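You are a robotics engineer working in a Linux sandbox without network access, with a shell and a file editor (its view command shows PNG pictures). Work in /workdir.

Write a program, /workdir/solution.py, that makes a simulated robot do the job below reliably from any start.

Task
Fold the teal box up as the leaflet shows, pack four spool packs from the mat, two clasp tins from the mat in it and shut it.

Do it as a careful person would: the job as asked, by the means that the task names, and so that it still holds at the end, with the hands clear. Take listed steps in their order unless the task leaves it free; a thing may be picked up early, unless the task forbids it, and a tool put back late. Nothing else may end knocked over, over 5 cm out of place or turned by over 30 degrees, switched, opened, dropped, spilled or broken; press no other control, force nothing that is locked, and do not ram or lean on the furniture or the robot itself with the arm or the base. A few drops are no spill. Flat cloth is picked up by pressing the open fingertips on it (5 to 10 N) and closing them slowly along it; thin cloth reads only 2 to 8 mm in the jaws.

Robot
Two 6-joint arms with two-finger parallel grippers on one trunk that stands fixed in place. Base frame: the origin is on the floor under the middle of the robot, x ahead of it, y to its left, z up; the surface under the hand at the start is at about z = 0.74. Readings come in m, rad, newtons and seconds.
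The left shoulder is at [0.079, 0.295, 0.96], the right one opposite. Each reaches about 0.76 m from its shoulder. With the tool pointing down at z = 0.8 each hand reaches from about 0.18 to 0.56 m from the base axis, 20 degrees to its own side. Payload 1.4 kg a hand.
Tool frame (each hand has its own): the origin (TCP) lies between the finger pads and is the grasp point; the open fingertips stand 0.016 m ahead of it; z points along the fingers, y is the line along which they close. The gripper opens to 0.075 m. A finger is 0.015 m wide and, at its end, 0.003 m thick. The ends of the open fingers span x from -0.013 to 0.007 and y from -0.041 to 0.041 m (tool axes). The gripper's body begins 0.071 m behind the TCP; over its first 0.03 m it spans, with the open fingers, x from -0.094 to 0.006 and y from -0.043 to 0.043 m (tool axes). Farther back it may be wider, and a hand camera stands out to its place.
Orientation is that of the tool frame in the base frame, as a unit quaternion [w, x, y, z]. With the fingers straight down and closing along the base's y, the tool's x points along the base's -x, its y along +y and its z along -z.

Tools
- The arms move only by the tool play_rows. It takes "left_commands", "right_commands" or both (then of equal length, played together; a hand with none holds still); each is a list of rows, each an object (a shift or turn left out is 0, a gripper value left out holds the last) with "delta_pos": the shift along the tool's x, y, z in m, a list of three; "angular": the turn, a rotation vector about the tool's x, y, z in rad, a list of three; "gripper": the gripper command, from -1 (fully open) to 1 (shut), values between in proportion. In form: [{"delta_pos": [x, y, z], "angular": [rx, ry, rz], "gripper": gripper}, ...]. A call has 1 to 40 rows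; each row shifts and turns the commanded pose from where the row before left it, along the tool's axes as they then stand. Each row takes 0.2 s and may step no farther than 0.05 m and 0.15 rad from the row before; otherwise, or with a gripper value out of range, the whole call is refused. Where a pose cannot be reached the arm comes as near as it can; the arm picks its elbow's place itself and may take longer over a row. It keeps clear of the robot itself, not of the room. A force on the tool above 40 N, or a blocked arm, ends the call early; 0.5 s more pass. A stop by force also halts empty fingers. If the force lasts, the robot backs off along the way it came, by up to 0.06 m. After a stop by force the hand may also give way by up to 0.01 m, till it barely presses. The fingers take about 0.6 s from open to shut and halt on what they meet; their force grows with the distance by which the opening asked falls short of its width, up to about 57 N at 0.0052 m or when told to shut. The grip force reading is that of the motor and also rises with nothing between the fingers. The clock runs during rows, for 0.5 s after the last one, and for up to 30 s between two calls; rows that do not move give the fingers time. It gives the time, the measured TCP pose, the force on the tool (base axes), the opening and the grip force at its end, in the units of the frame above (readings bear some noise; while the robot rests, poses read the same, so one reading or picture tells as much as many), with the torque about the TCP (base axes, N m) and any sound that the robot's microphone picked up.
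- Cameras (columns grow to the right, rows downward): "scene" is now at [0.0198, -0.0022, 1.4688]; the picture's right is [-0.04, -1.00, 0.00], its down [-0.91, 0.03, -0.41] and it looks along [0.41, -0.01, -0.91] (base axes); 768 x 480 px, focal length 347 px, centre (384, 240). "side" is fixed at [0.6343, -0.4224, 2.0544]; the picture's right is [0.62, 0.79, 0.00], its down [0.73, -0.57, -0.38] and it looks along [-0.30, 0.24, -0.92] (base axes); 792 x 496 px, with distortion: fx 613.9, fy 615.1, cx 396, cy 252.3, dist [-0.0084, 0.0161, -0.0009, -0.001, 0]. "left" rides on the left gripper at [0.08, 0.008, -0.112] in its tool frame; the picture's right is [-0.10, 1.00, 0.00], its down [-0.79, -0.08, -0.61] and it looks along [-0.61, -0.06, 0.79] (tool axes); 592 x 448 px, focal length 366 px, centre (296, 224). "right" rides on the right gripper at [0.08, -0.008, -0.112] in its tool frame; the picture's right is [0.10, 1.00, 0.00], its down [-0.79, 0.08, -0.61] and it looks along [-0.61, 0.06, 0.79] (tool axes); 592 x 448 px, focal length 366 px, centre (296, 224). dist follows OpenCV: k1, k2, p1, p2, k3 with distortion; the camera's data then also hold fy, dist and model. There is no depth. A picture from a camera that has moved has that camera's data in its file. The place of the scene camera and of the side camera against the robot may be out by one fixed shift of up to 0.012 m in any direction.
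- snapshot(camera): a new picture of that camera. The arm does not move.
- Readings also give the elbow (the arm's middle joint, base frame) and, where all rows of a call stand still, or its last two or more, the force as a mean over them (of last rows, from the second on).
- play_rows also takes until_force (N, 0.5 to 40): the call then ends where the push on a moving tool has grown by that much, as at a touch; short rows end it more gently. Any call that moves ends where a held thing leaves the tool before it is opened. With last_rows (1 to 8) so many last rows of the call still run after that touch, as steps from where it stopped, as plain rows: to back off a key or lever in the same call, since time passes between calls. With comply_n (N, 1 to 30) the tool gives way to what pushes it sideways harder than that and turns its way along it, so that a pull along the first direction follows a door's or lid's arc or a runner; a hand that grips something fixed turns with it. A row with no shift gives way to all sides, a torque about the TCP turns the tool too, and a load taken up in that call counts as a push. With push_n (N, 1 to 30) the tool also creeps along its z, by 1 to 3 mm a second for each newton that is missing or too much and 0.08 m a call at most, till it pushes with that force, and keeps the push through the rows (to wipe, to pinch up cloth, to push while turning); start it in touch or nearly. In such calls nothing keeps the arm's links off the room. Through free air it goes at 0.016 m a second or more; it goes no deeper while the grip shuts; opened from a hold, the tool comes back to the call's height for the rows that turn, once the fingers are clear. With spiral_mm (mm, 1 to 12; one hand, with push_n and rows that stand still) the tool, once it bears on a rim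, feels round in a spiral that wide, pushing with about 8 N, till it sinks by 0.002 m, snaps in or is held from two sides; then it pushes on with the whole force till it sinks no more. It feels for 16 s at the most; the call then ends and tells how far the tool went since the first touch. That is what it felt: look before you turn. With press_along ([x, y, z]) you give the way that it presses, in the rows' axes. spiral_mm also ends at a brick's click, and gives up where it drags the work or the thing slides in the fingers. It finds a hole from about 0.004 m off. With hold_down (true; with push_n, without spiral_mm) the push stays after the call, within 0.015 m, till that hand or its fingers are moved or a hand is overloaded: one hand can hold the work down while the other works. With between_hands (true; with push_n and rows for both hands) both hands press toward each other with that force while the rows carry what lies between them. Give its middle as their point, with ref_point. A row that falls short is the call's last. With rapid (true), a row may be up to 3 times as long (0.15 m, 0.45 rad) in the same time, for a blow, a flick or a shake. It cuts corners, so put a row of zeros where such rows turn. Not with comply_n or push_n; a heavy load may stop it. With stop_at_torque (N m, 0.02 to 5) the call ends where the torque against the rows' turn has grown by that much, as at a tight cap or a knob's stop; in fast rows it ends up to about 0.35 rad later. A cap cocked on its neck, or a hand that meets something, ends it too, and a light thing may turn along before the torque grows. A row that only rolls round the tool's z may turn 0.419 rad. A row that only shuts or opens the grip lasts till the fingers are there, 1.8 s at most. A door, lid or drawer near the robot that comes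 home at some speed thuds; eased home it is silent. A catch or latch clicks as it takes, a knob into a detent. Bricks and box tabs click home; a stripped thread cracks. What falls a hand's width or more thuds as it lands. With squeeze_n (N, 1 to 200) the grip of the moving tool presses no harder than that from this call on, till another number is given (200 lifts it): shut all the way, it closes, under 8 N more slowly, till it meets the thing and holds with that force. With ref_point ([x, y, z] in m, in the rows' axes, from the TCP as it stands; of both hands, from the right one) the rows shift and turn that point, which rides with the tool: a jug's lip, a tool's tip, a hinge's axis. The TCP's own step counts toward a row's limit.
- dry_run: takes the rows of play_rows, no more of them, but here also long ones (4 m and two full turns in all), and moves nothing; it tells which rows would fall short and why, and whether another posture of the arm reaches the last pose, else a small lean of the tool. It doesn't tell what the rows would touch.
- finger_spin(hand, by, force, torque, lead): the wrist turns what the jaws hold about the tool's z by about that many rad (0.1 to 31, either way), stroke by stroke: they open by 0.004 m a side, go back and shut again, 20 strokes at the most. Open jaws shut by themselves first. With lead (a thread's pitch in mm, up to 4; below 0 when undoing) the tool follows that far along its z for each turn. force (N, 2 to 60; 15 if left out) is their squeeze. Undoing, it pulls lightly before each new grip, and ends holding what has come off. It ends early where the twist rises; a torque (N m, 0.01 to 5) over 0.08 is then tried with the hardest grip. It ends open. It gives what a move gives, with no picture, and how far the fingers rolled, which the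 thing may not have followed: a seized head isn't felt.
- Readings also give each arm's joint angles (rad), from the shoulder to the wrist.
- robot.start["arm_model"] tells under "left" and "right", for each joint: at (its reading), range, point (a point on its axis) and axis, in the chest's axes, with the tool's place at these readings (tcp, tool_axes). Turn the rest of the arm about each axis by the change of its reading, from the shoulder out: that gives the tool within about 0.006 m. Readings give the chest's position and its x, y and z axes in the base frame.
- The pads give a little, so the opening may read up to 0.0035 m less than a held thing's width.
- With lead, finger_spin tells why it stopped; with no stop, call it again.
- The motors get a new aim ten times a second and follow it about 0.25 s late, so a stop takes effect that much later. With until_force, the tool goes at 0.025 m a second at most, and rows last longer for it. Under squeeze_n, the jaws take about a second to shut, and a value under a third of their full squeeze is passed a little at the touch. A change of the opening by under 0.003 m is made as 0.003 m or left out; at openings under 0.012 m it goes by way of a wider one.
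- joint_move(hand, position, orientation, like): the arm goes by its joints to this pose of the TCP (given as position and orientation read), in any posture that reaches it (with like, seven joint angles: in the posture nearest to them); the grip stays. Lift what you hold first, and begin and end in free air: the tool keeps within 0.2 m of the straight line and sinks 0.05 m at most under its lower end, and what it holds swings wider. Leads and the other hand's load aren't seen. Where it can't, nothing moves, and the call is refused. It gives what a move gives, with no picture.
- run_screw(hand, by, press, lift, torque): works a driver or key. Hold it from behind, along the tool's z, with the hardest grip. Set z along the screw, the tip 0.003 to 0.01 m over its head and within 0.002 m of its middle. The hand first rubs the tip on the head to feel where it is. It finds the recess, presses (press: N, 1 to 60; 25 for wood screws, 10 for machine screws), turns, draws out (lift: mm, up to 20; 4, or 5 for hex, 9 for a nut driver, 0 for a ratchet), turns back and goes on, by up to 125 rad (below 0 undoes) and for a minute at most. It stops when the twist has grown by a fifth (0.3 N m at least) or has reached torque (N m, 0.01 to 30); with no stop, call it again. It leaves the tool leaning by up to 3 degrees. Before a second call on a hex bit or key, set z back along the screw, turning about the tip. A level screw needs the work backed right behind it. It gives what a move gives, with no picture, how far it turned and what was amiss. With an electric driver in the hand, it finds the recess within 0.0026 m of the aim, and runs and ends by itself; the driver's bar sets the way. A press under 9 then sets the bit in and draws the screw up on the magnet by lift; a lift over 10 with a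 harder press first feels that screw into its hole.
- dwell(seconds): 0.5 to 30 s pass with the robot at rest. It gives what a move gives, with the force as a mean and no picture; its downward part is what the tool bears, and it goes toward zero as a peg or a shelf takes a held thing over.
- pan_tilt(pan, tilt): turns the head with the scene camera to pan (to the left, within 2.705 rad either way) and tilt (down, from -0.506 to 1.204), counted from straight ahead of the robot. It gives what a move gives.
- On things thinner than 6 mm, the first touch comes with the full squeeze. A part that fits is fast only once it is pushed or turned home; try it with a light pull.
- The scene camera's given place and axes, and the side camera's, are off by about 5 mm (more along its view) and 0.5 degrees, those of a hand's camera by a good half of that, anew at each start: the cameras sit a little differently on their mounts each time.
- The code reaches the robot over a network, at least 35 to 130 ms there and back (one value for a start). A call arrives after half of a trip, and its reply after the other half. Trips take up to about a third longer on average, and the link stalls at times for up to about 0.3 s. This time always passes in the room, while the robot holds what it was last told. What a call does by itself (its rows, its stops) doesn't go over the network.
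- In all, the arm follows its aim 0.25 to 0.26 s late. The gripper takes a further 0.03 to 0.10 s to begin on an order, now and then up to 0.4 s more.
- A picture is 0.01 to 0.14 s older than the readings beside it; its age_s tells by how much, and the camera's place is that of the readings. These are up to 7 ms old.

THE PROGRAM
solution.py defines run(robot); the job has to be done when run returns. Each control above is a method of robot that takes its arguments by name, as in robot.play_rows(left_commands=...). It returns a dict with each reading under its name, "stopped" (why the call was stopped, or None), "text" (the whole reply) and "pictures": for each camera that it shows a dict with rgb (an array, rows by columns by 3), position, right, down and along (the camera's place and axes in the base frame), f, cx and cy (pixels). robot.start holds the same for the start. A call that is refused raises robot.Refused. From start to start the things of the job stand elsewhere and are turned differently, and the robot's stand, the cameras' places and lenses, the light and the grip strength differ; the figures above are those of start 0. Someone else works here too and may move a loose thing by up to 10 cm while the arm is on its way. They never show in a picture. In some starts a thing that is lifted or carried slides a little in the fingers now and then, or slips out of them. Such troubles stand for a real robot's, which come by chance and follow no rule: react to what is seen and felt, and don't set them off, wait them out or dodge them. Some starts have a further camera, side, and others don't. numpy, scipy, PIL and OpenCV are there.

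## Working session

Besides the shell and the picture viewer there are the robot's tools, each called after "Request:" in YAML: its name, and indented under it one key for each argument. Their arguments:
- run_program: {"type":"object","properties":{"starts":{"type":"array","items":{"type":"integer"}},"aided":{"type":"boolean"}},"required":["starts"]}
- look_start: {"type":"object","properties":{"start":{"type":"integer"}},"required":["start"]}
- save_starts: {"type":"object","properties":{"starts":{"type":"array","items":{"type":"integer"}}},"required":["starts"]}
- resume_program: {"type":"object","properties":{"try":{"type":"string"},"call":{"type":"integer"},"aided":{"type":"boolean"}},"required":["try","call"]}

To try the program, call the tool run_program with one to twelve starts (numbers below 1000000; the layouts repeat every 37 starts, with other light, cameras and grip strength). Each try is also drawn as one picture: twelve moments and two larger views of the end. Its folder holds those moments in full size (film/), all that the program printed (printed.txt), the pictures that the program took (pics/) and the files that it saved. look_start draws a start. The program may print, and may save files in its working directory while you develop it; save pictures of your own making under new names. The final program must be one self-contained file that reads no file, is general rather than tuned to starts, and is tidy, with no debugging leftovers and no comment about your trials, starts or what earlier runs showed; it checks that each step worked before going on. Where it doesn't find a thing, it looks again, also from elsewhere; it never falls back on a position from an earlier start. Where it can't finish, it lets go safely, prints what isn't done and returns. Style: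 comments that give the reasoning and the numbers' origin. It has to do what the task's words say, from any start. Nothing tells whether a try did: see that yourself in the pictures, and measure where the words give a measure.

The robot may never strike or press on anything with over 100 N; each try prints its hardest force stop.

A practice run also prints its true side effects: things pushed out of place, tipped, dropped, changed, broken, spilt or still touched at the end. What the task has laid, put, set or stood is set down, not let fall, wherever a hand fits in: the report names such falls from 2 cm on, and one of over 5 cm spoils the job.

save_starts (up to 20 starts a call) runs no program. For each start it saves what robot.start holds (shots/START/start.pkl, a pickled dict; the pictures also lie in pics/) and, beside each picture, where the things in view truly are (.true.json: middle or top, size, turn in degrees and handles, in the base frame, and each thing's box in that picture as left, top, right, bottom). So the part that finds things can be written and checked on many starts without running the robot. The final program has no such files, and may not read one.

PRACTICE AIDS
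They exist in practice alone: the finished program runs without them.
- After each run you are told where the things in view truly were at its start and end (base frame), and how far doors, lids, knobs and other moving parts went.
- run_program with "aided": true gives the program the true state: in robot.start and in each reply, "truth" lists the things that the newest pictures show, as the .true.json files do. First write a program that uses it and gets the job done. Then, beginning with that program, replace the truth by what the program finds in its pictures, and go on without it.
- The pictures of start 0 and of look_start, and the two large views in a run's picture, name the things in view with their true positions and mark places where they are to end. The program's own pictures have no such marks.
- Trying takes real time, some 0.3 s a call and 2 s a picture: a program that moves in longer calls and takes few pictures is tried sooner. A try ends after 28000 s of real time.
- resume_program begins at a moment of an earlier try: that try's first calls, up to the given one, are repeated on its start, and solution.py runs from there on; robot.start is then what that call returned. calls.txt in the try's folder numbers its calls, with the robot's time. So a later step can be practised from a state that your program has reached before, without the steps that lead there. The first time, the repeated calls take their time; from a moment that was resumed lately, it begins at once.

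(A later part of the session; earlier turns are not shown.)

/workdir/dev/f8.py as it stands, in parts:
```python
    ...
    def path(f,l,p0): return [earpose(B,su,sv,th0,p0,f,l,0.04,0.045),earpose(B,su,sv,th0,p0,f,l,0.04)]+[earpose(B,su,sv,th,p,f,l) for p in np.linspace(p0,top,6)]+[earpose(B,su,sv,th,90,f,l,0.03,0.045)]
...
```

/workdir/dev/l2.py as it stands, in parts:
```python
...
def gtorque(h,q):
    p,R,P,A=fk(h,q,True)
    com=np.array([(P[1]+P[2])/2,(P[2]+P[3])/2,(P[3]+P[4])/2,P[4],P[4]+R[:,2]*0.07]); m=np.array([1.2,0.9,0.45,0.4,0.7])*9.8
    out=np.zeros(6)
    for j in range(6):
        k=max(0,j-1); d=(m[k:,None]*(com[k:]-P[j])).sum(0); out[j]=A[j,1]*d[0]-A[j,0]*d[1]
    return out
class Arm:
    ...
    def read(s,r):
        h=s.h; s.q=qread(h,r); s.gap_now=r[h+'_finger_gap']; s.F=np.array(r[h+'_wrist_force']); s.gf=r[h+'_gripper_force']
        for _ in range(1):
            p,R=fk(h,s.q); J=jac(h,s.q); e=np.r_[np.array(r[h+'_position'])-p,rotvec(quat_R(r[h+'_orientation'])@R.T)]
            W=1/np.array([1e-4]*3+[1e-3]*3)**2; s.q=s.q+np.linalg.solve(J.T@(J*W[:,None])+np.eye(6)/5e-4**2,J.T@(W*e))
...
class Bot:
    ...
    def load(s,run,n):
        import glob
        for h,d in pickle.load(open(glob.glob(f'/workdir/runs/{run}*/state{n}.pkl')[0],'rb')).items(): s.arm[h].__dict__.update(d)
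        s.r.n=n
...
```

```bash
cd /workdir; ls; ls dev; cat dev/k0.py; cat dev/l2.py
```

```text
dev
mk.sh
pics
runs
shots
solution.py
start0
view
base0.py
e1.py
e10.py
e11.py
e12.py
e13.py
e14.py
e15.py
e16.py
e17.py
e18.py
e19.py
e2.py
e20.py
e21.py
e22.py
e23.py
e24.py
e25.py
e26.py
e27.py
e28.py
e29.py
e3.py
e30.py
e31.py
e32.py
e33.py
e34.py
e35.py
e36.py
e37.py
e38.py
e39.py
e4.py
e40.py
e41.py
e42.py
e43.py
e44.py
e45.py
e46.py
e47.py
e5.py
e6.py
e7.py
e8.py
e9.py
f1.py
f10.py
f11.py
f12.py
f13.py
f2.py
f3.py
f4.py
f5.py
f6.py
f7.py
f8.py
f9.py
geo.py
k0.py
kin.py
l1.py
l2.py
m0.py
mock.py
mon.py
rect.py
summ.py
t0.py
t1.py
t10.py
t11.py
t12.py
t13.py
t14.py
t2.py
t20.py
t3.py
t4.py
t5.py
t6.py
t7.py
t8.py
t9.py
import numpy as np, cv2, pickle, time
from scipy.spatial.transform import Rotation as Rot
D=np.radians
def quat_R(q): return Rot.from_quat([q[1], q[2], q[3], q[0]]).as_matrix()
def Rx(a): c,s=np.cos(a),np.sin(a); return np.array([[1,0,0],[0,c,-s],[0,s,c]])
def Ry(a): c,s=np.cos(a),np.sin(a); return np.array([[c,0,s],[0,1,0],[-s,0,c]])
def Rz(a): c,s=np.cos(a),np.sin(a); return np.array([[c,-s,0],[s,c,0],[0,0,1]])
def rotvec(R): return Rot.from_matrix(R).as_rotvec()
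def expm(v): return Rot.from_rotvec(v).as_matrix()
DOWN = np.array([[-1.,0,0],[0,1,0],[0,0,-1]])
BASE={'left':np.array([0.06,0.3,0.96]),'right':np.array([0.06,-0.3,0.96])}
TOOL0=np.array([[0,0,1.],[0,1,0],[-1,0,0]])
QLO=np.array([-2.58,-1.535,0.035-np.pi/2,-1.535,-1.535,-2.059]); QHI=np.array([2.58,2.059,3.054-np.pi/2,1.535,1.535,2.059])
def fk(h,q,full=False):
    R1=Rz(q[0]); p2=BASE[h]+R1@[0.02,0,0]; R2=R1@Ry(q[1]); p3=p2+R2@[0,0,0.264]
    R3=R2@Ry(q[2]); p4=p3+R3@[0.245,0,0.06]; R4=R3@Ry(q[3]); p5=p4+R4@[0.074,0,0]
    R5=R4@Rz(q[4]); R6=R5@Rx(q[5]); p=p5+R6@[0.1663,0,-0.044]
    if full: return p,R6@TOOL0,np.array([BASE[h],p2,p3,p4,p5,p5]),np.array([R1[:,2],R1[:,1],R1[:,1],R1[:,1],R4[:,2],R5[:,0]])
    return p,R6@TOOL0
def jac(h,q):
    p,R,P,A=fk(h,q,True); return np.vstack([np.cross(A,p-P).T,A.T])
L2=np.hypot(0.245,0.06); A2=np.arctan2(0.06,0.245)
def ik(h,p,R):
    w=p-R@[0.044,0,0.1663]-BASE[h]; q1=np.arctan2(w[1],w[0]); M=Rz(-q1)@R@TOOL0.T
    z=M[:,0]; q5=np.arcsin(np.clip(z[1],-1,1)); pitch=np.arctan2(-z[2],z[0])
    if pitch<-np.pi/2: pitch+=2*np.pi
    N=Rz(-q5)@Ry(-pitch)@M; q6=np.arctan2(N[2,1],N[1,1])
    r=np.hypot(w[0],w[1])-0.02-0.074*np.cos(pitch); zz=w[2]+0.074*np.sin(pitch); d=np.hypot(r,zz)
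    c=(0.264**2+d*d-L2*L2)/(2*0.264*d)
    if abs(c)>1: return None
    q2=np.arctan2(r,zz)-np.arccos(c)
    er,ez=r-0.264*np.sin(q2),zz-0.264*np.cos(q2); f=np.arctan2(-ez,er)+A2
    return np.array([q1,q2,f-q2,pitch-f,q5,q6])
def qread(h,r):
    a=r[h+'_joint angles']; s=1 if h=='right' else -1
    return np.array([s*a[0],a[1],a[3]-np.pi/2,a[4],-s*(a[5]-np.pi/2),s*a[6]])

FRIC=np.array([0.0085,0.022,0.020,0.021,0.020,0.014])
MR={'left':expm([-0.4966,-0.5472,1.6017]),'right':expm([-0.5334,-0.4836,1.4156])}
MT={'left':np.array([0.08,0.0078,-0.1115]),'right':np.array([0.08,-0.0078,-0.1115])}
SAG=np.array([0,0.0015,0.0005,0.009,0.009,0]); LASH=np.array([0.003,0.0005,0,0.001,0.001,0]); FLEX=np.array([0,0,0.001,0.008,0.010,0.010]); UP=np.array([0,0,1.])
KP=np.array([80,80,80,10,10,10.]); TIP=0.016; ZT=0.74
def gtorque(h,q):
    p,R,P,A=fk(h,q,True)
    com=np.array([(P[1]+P[2])/2,(P[2]+P[3])/2,(P[3]+P[4])/2,P[4],P[4]+R[:,2]*0.07]); m=np.array([1.2,0.9,0.45,0.4,0.7])*9.8
    out=np.zeros(6)
    for j in range(6):
        k=max(0,j-1); d=(m[k:,None]*(com[k:]-P[j])).sum(0); out[j]=A[j,1]*d[0]-A[j,0]*d[1]
    return out
class Arm:
    cap=0.085
    def __init__(s,h,r):
        s.h=h; s.dq=np.zeros(6); s.shift=np.zeros(3); s.mr=np.zeros(3); s.mt=np.zeros(3); s.dir=np.zeros(6); s.bias=np.zeros(6); s.wr=np.zeros(6)
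        s.read(r); s.cmd=(np.array(r[h+'_position']),quat_R(r[h+'_orientation'])); s.qdes=s.q.copy(); s.qcmd=s.q.copy(); s.gap=s.gap_now
        s.goal=s.pose()
    def read(s,r):
        h=s.h; s.q=qread(h,r); s.gap_now=r[h+'_finger_gap']; s.F=np.array(r[h+'_wrist_force']); s.gf=r[h+'_gripper_force']
        for _ in range(1):
            p,R=fk(h,s.q); J=jac(h,s.q); e=np.r_[np.array(r[h+'_position'])-p,rotvec(quat_R(r[h+'_orientation'])@R.T)]
            W=1/np.array([1e-4]*3+[1e-3]*3)**2; s.q=s.q+np.linalg.solve(J.T@(J*W[:,None])+np.eye(6)/5e-4**2,J.T@(W*e))
    def actual(s,q):
        q=q+s.dq+SAG*gtorque(s.h,q); J=jac(s.h,q)
        return q+J.T@np.linalg.solve(J@J.T+np.eye(6)*1e-4,np.r_[s.shift,0,0,0])
    def true_of(s,q,d=0):
        p,R=fk(s.h,s.actual(q)); return p+R[:,2]*TIP,R
    def pose(s):
        e=s.qcmd-s.q; return s.true_of(s.q-LASH*np.tanh(e/0.005)-FLEX*KP*e)
    def solve(s,p,R):
        q=ik(s.h,p-s.shift-R[:,2]*TIP,R)
        if q is None: return None
        q=q-s.dq; q=q-SAG*gtorque(s.h,q)
        for _ in range(2):
            p1,R1=s.true_of(q); w=rotvec(R@R1.T); q=q+np.linalg.solve(jac(s.h,q+s.dq),np.r_[p-p1-np.cross(w,R[:,2]*TIP),w])
        cam=p+R@[0.08,0,-0.128]-s.shift
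        if cam[2]<0.865 and cam[0]<0.195: return None
        return q if q[2]>-0.92 and (q>QLO).all() and (q<QHI).all() else None
    def row(s,q,gap,wr=None):
        if wr is not None: s.wr=wr
        push=0
        if s.wr.any():
            qa=s.actual(q); R=fk(s.h,qa)[1]; push=jac(s.h,qa).T@np.r_[s.wr[:3],s.wr[3:]+np.cross(R[:,2]*TIP,s.wr[:3])]*(1/KP+FLEX)
            tw=jac(s.h,q)@push; push=push*min(1,s.cap/np.linalg.norm(tw[:3]),0.28/np.linalg.norm(tw[3:]))
        s.dir=np.clip(s.dir+(q-s.qdes)/0.003,-1,1); s.qdes=q
        s.qcmd=np.clip(q+(FRIC*(1+FLEX*KP)+LASH)*s.dir+s.bias+push,QLO,QHI); p,R=fk(s.h,s.qcmd); p0,R0=s.cmd
        d=R0.T@(p-p0); a=rotvec(R0.T@R); k=min(1,0.0495/(np.linalg.norm(d)+1e-9),0.148/(np.linalg.norm(a)+1e-9))
        d,a=(d*k).round(4),(a*k).round(4); s.cmd=(p0+R0@d,R0@expm(a)); s.gap=gap
        return {'delta_pos':d.tolist(),'angular':a.tolist(),'gripper':float(np.clip(1-2*gap/0.075,-1,1))}
LOG=[]
class Count:
    def __init__(s,r): s.__dict__.update(r=r,n=0)
    def __getattr__(s,k):
        def f(**kw): s.n+=1; return getattr(s.r,k)(**kw)
        return f
class Bot:
    dp=0
    def __init__(s,robot):
        s.r=Count(robot); s.last=robot.start; s.arm={h:Arm(h,robot.start) for h in('left','right')}; s.L=s.arm['left']; s.R=s.arm['right']
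    @property
    def n(s): return s.r.n
    def save(s): pickle.dump({h:A.__dict__ for h,A in s.arm.items()},open(f'state{s.n}.pkl','wb'))
    def load(s,run,n):
        import glob
        for h,d in pickle.load(open(glob.glob(f'/workdir/runs/{run}*/state{n}.pkl')[0],'rb')).items(): s.arm[h].__dict__.update(d)
        s.r.n=n
    def play(s,Q,**kw):
        n=max(len(v) for v in Q.values()); i0=0
        while i0<n:
            a={h+'_commands':[s.arm[h].row(*v[min(i,len(v)-1)]) for i in range(i0,min(n,i0+40))] for h,v in Q.items()}
            s.last=r=s.r.play_rows(**a,**kw)
            for A in s.arm.values(): A.read(r)
            odd=[(k,v) for k,v in r.items() if k not in KNOWN and 'allow a turn' not in k and not k.startswith(('left_','right_'))]
            if r['stopped'] or odd: print('   !',s.n,str(r['stopped'] or '')[:80],str([(k[:16],v) for k,v in odd] or '')[:170])
            if r['stopped'] or any('reach' in k for k,v in odd):
                for h,A in s.arm.items():
                    if h in Q or r['stopped']: A.cmd=fk(h,A.q); Q.setdefault(h,[(A.qdes,A.gap)])
                if 'held thing' in str(r['stopped']): i0=min(n-1,i0+int(r["stopped"].split()[3])); n=max(n,i0+3); continue
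                for h in Q:
                    A=s.arm[h]; A.qdes=A.q.copy(); A.goal=A.pose(); A.dir[:]=0; A.wr=np.zeros(6)
                raise RuntimeError('stopped')
            i0+=40
        s.save(); return True
    def line(s,h,pts,v=0.015,w=0.09,gv=0.006):
        A=s.arm[h]; p0,R0=A.goal; g0=A.gap; w0=A.wr; out=[]
        for t in pts:
            p,R=np.array(t[0],float),t[1]; g=t[2] if len(t)>2 else g0; a=rotvec(R0.T@R); w1=np.r_[t[3],0,0,0][:6] if len(t)>3 else np.zeros(6)
            n=max(1,int(np.ceil(max(np.linalg.norm(w1[:3]-w0[:3])/3,np.linalg.norm(p-p0)/v,np.linalg.norm(a)/w,abs(g-g0)/gv)-1e-6)))
            for i in range(1,n+1):
                q=A.solve(p0+(p-p0)*i/n,R0@expm(a*i/n))
                if q is None or (q<QLO).any() or (q>QHI).any(): raise RuntimeError(f'unreachable {h} {p} {q}')
                out.append((q,g0+(g-g0)*i/n,w0+(w1-w0)*i/n))
            p0,R0,g0,w0=p,R,g,w1
        A.goal=(p0,R0); return out
    def go(s,left=None,right=None,v=0.015,w=0.09,gv=0.006,**kw):
        Q={h:s.line(h,t if isinstance(t,list) else [t],v,w,gv) for h,t in(('left',left),('right',right)) if t is not None}
        return s.play({h:x+[x[-1]] for h,x in Q.items()},**kw)
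    def jgo(s,left=None,right=None):
        Q={}
        for h,t in(('left',left),('right',right)):
            if t is None: continue
            A=s.arm[h]; q=t if isinstance(t,np.ndarray) else A.solve(np.array(t[0],float),t[1]); g=t[2] if not isinstance(t,np.ndarray) and len(t)>2 else A.gap
            if q is None or (q<QLO).any() or (q>QHI).any(): raise RuntimeError(f'unreachable {h} {t} {q}')
            tw=jac(h,(q+A.qdes)/2)@(q-A.qdes); n=int(max(np.linalg.norm(tw[:3])/0.025,np.linalg.norm(tw[3:])/0.09))+3
            Q[h]=[(A.qdes+(q-A.qdes)*min(1,i/(n-1)),g,np.zeros(6)) for i in range(1,n+1)]; A.goal=A.true_of(q,0*q); A.bias[:]=0
        return s.play(Q)
    def trim(s,*hs,n=2):
        for _ in range(n):
            Q={}
            for h in hs:
                A=s.arm[h]; e=A.qdes+LASH*A.dir-A.q; use=np.abs(e)>np.array([.001,.0012,.0012,.003,.003,.005])
                if not use.any(): continue
                A.bias+=np.where(use,e,0); A.dir=np.where(use,np.sign(e),A.dir); Q[h]=[(A.qdes,A.gap)]*2
            if Q: s.play(Q)
    def snap(s,c): return s.r.snapshot(camera=c)['pictures'][c]
    def truth(s):
        T={t['name'][9:]:t for t in s.last.get('truth',[]) if t['name'].startswith('teal box')}
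        b=T.get('',{}); B=true_frame(s) if b else None
        return (f"[{B.o[0]*1000:.0f} {B.o[1]*1000:.0f} {np.degrees(B.a):.0f}] "+(f"tilt{b.get('tilt')} " if b.get('tilt') else '') if b else '')+' '.join(f"{''.join(w[0] for w in k.split())}={t['now']:.{s.dp}f}" for k,t in sorted(T.items()) if 'now' in t and abs(t['now'])>1.5)
    def say(s,tag,h):
        A=s.arm[h]; p,R=A.pose(); print(s.n,tag,'e',((p-A.goal[0])*1000).round().astype(int),'g%.1f/%.0f'%(A.gap_now*1000,A.gf),'F',A.F.round().astype(int),s.truth())
KNOWN={'arm_model','stops so far','stopped','text','clock','chest position','chest axes','head pan, tilt','truth','pictures'}
PARK={'left':np.array([0.6,0.1,0,1.4,0,0]),'right':np.array([-0.7,0.1,0,1.4,0,0])}
def cal9(b):
    b.R.dq=D([0.28,-1.52,0.1,-5.94,0.32,-2.74]); b.R.shift=np.array([-24.05,0,-0.4])/1000; b.R.mr=D([-0.43,0.13,0.16]); b.R.mt=np.array([-0.2,-2.8,-0.3])/1000
    b.L.dq=D([0.61,-0.95,-0.19,0.18,-1.88,-5.81]); b.L.shift=np.array([-1.3,5.2,-1.7])/1000; b.L.mr=D([-0.05,0.01,-0.08]); b.L.mt=np.array([-2.85,1,1.1])/1000
    for A in b.arm.values(): A.goal=A.pose()
def tool(z,x):
    z=np.array(z,float); z/=np.linalg.norm(z); x=np.array(x,float); x-=z*(x@z); x/=np.linalg.norm(x); return np.array([x,np.cross(z,x),z]).T
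class Frame:
    def __init__(s,x,y,a): s.o=np.array([x,y,ZT]); s.a=a; s.R=Rz(a); s.u,s.v,s.z=s.R.T
    def p(s,u,v,z): return s.o+s.R@[u,v,z]
def true_frame(b):
    t=[t for t in b.last['truth'] if t['name']=='teal box'][0]; return Frame(t['centre'][0],t['centre'][1],D(t['yaw']%360-180))
def hull(h,q):
    """balls round the arm, as the robot's own check on the other arm sees it"""
    p,R,J,A=fk(h,q,True); T=lambda *v:p+R@v
    S=[(p,T(-0.03,0,-0.07),0.008),(T(-0.044,-0.04,-0.136),T(-0.044,0.04,-0.136),0.015),(T(-0.072,0,-0.09),T(-0.016,0,-0.09),0.018),(T(-0.044,0,-0.11),J[4],0.025),(J[3],J[4],0.041),(J[2],J[3],0.047),(T(0.08,0,-0.115),T(0,0,-0.13),0.012),(J[3],J[3],0.053),(J[4]-A[4]*0.009,J[4]+A[4]*0.065,0.034)]
    t=np.linspace(0,1,7)[:,None]; return np.vstack([a+(b-a)*t for a,b,r in S]),np.repeat([r for a,b,r in S],7)
def apart(a,b):
    from scipy.spatial.distance import cdist
    return (cdist(a[0],b[0])-a[1][:,None]-b[1]).min()
```

```bash
cd /workdir; cat dev/e47.py; cat dev/f13.py; ls runs/095_start9
```

```text
def run(robot):
    global FRIC,LASH
    FRIC=FRIC*0; LASH=LASH*0; b=Bot(robot); mock=type(robot).__name__=='Mock'; rg=np.random.default_rng(int(abs(robot.start['left_position'][0])*1e4)); log=[]
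    def ok(h,q):
        p,R=fk(h,q); s=1 if h=='left' else -1; cam=p+R@[0.08,0,-0.112]
        return (q>QLO+0.1).all() and (q<QHI-0.1).all() and q[2]>-0.8 and 0.88<p[2]<1.0 and cam[2]>0.89 and 0.25<p[0]<0.5 and p[1]*s>0.2 and R[2,2]<-0.6 and abs(q[0])<1.0
    def move(T,n,tag):
        Q={h:[(b.arm[h].qdes+(T[h]-b.arm[h].qdes)*min(1,i/n),0.075) for i in range(1,n+2)] for h in T}; q0={h:b.arm[h].q.copy() for h in T}; c0={h:b.arm[h].qdes.copy() for h in T}
        b.play(Q)
        for h in T: A=b.arm[h]; log.append((tag,h,c0[h],q0[h],A.qcmd.copy(),A.q.copy(),A.F.copy(),n))
    def pick(h,sc):
        A=b.arm[h]
        for k in range(20000):
            q=A.qdes+rg.normal(size=6)*sc
            if ok(h,q) and (k>5000 or sc<0.1 or all(fk(h,A.qdes+(q-A.qdes)*t)[0][2]>0.87 for t in(0.3,0.5,0.7))): return q
        return A.qdes
    def probe(tag):
        T={h:A.qdes.copy() for h,A in b.arm.items()}
        for s in(1,-1):
            move({h:q+s*0.07*np.array([1,-1,1,1,1,1]) for h,q in T.items()},3,'x'); move(T,3,tag)
    b.jgo(left=np.array([0.2,0.2,0.2,1.1,0,0]),right=np.array([-0.2,0.2,0.2,1.1,0,0]))
    for k in range(54):
        sc=(0.5,0.06,0.06)[k%3]; T={h:pick(h,sc) for h in b.arm}; n=max(2,int(max(np.abs(T[h]-b.arm[h].qdes).max() for h in T)/0.045)+1); move(T,n,'m')
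        if k%6==5 and k<24: sync(b,'left'); sync(b,'right')
        if k==53: probe('before'); sync(b,'left'); sync(b,'right'); probe('after')
    pickle.dump(log,open('log.pkl','wb'))
    import os,glob
    for f in glob.glob('state*.pkl'): os.remove(f)
def sync(b,h):
    A=b.arm[h]; p,R=A.cmd; res=lambda:((A.qcmd-A.q-FRIC*A.dir)*1000).round(); r0=res(); t0=b.last['clock']
    if type(b.r.r).__name__=='Mock': return
    b.last=r=b.r.joint_move(hand=h,position=p.tolist(),orientation=np.roll(Rot.from_matrix(R).as_quat(),1).tolist())
    for X in b.arm.values(): X.read(r)
    0 and print('sync',h,r0,res(),'%.1f s'%(r['clock']-t0),[(k,v) for k,v in r.items() if k not in KNOWN and not k.startswith(('left_','right_'))])
def get(b,h,name,c,x,lean,w,up):
    for k in range(3):
        b.jgo(**{h:hold(c,x,lean,0.075,0.075)}); sync(b,h); c1,yaw=item(b,name,c)
        if type(b.r.r).__name__=='Mock': c1=c
        elif w>0.05: x=min((Rz(D(yaw+a))@[1,0,0] for a in(90,270)),key=lambda y:-y@x)
        c=c1; pick(b,h,c,x,lean,w,up)
        if b.arm[h].gap_now>0.03 or type(b.r.r).__name__=='Mock': return
calls.txt
film
film.png
log.pkl
pics
printed.txt
solution.py
```

```bash
cd /workdir; cat > dev/t21.py <<'E'
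import sys; sys.path.insert(0,'dev')
exec(open('dev/k0.py').read()); exec(open('dev/l2.py').read())
np.set_printoptions(precision=1,suppress=True,linewidth=200)
for st in (9,3,20,26):
    log=pickle.load(open(f'runs/095_start{st}/log.pkl','rb'))
    for h in('left','right'):
        L=[l for l in log if l[1]==h]
        bf=[l for l in L if l[0]=='before']; af=[l for l in L if l[0]=='after']
        mid=lambda X:((X[0][4]-X[0][5])+(X[1][4]-X[1][5]))/2*1000
        print(st,h,'drift',mid(bf)-mid(af),'band',((af[1][4]-af[1][5])-(af[0][4]-af[0][5]))/2*1000)
        for j in range(6):
            X=[];Y=[]
            for tag,_,c0,q0,c,q,F,n in L:
                if abs(q[j]-q0[j])>0.004:
                    d=np.sign(q[j]-q0[j]); g=gtorque(h,q)[j]; X.append([d,d*abs(g),g,1]); Y.append((c[j]-q[j])*1000)
            X=np.array(X);Y=np.array(Y)
            cols=[0,1,2,3] if j in(1,2,3,4) else [0,3]
            w=np.linalg.lstsq(X[:,cols],Y,rcond=None)[0]; r=Y-X[:,cols]@w
            print('   j',j+1,len(Y),w,'rms %.1f'%r.std(),'g range %.1f %.1f'%(X[:,2].min(),X[:,2].max()))
E
python3 dev/t21.py
```

```text
9 left drift [ 1.  -1.2  4.2 -2.7 -1.2 -0.9] band [  7.7 -26.1  26.2   9.5  15.6  14.9]
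   j 1 58 [ 8.5 -0.2] rms 3.0 g range 0.0 0.0
   j 2 50 [ 6.7  2.6 -0.5 -0.7] rms 5.5 g range 0.9 7.3
   j 3 55 [  5.2   2.4   2.  -12.6] rms 4.0 g range 4.5 5.9
   j 4 53 [13.7  7.4  1.8 -1.7] rms 7.0 g range -0.2 1.0
   j 5 57 [14.6  5.7  0.4  0.2] rms 4.9 g range -0.2 0.4
   j 6 54 [12.9 -0.8] rms 5.4 g range -0.0 0.0
9 right drift [  4.6   5.6 -15.1  10.1  -2.2   4.4] band [  7.1 -14.8  19.2  19.6  17.5  13.1]
   j 1 58 [ 6.6 -0.4] rms 2.9 g range 0.0 0.0
   j 2 56 [-0.8  3.5  0.5 -4.6] rms 3.5 g range 2.4 7.3
   j 3 53 [20.3 -0.6  1.  -8.4] rms 8.7 g range 4.1 5.6
   j 4 59 [13.2  9.6  5.9 -1.8] rms 9.1 g range -0.5 0.9
   j 5 51 [15.   3.5 -9.3  1.6] rms 6.8 g range -0.2 0.3
   j 6 56 [11.7 -0.7] rms 6.4 g range -0.0 0.0
3 left drift [-3.8 -1.3  1.4 -2.   0.5 -1.6] band [  7.9 -27.4  27.9  12.9  16.5  14.6]
   j 1 56 [6.5 0.2] rms 3.1 g range 0.0 0.0
   j 2 48 [ 7.8  2.4 -0.9  1.2] rms 3.0 g range 0.7 10.4
   j 3 55 [ 0.3  3.2  0.5 -4.2] rms 4.8 g range 4.5 5.9
   j 4 51 [21.1  0.7  1.8 -2.8] rms 3.8 g range -0.1 1.1
   j 5 53 [16.5 -0.5 -0.4 -0.6] rms 3.0 g range -0.2 0.3
   j 6 54 [12.8 -0.1] rms 5.2 g range -0.0 0.0
3 right drift [ 3.3 -5.4  7.8 -4.3 -1.4 -1.5] band [  6.4 -25.9  21.8  19.4  16.3  15.2]
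   j 1 57 [7.1 0.1] rms 2.5 g range 0.0 0.0
   j 2 48 [ 5.5  2.5  0.3 -5. ] rms 2.8 g range 2.7 11.4
   j 3 57 [ 5.8  2.  -2.8 11. ] rms 7.8 g range 4.0 5.8
   j 4 52 [17.1  6.6 -0.   0.5] rms 3.8 g range -0.6 1.0
   j 5 53 [15.7  1.5 -6.   0.2] rms 2.3 g range -0.3 0.3
   j 6 54 [16.7 -0.4] rms 2.9 g range -0.0 0.0
20 left drift [-0.5 -5.1  4.7 -6.5 -2.2 -4.4] band [  4.5 -25.2  14.5  23.9  18.8  12.9]
   j 1 55 [ 6.4 -0.1] rms 2.3 g range 0.0 0.0
   j 2 54 [10.8  1.8 -0.9  1.7] rms 4.7 g range 1.8 10.2
   j 3 48 [-9.3  5.2 -1.4  6.2] rms 4.4 g range 4.2 5.9
   j 4 47 [22.   5.2 -0.3 -0.8] rms 5.1 g range -0.3 1.1
   j 5 52 [18.2  0.6 -4.2  0.7] rms 5.0 g range -0.3 0.4
   j 6 55 [13.5 -0.4] rms 3.3 g range -0.0 0.0
20 right drift [ 1.6  6.6 -5.8  2.1 -0.9 -0.1] band [  6.4 -17.3  14.9  27.1  21.8  17.4]
   j 1 60 [6.9 0.1] rms 2.4 g range 0.0 0.0
   j 2 53 [12.   1.6 -0.2 -0.5] rms 6.8 g range 0.7 9.0
   j 3 49 [ 8.1  1.6 -2.   6. ] rms 6.2 g range 3.7 5.8
   j 4 55 [ 22.6 -12.3 -10.5  -0.5] rms 10.1 g range -0.6 1.0
   j 5 48 [18.2 12.7 -2.3  0.2] rms 2.5 g range -0.1 0.3
   j 6 53 [13.8 -0. ] rms 3.9 g range -0.0 0.0
26 left drift [-3.  -3.3 -1.6  2.5  3.9 -1.1] band [  9.3 -16.   14.6  28.   15.9  18.4]
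   j 1 57 [ 7.9 -0.5] rms 2.4 g range 0.0 0.0
   j 2 52 [ 5.8  2.3 -0.3 -1. ] rms 5.0 g range 0.9 11.0
   j 3 49 [ 1.7  3.3  0.8 -7.7] rms 4.9 g range 4.3 5.9
   j 4 51 [15.1  7.7  2.4 -2.6] rms 8.7 g range -0.1 1.0
   j 5 58 [16.8  0.7 -5.5  0.1] rms 3.6 g range -0.4 0.4
   j 6 56 [17.4 -0.5] rms 3.0 g range -0.0 0.0
26 right drift [-3.7  2.5 -0.9 -0.9  0.2 -6.8] band [ 12.  -13.   15.5  21.1  14.9  20.4]
   j 1 59 [6.7 0.9] rms 3.2 g range 0.0 0.0
   j 2 49 [ 7.6  2.   0.2 -2.6] rms 4.7 g range 1.0 9.1
   j 3 49 [ 13.9   0.8   2.7 -16.4] rms 3.5 g range 4.3 5.6
   j 4 54 [20.9 -0.1 -1.1 -0.1] rms 3.3 g range -0.4 0.8
   j 5 50 [17.2  8.3 -3.3 -0.1] rms 2.6 g range -0.2 0.3
   j 6 53 [15.5  0.6] rms 3.5 g range -0.0 0.0
```

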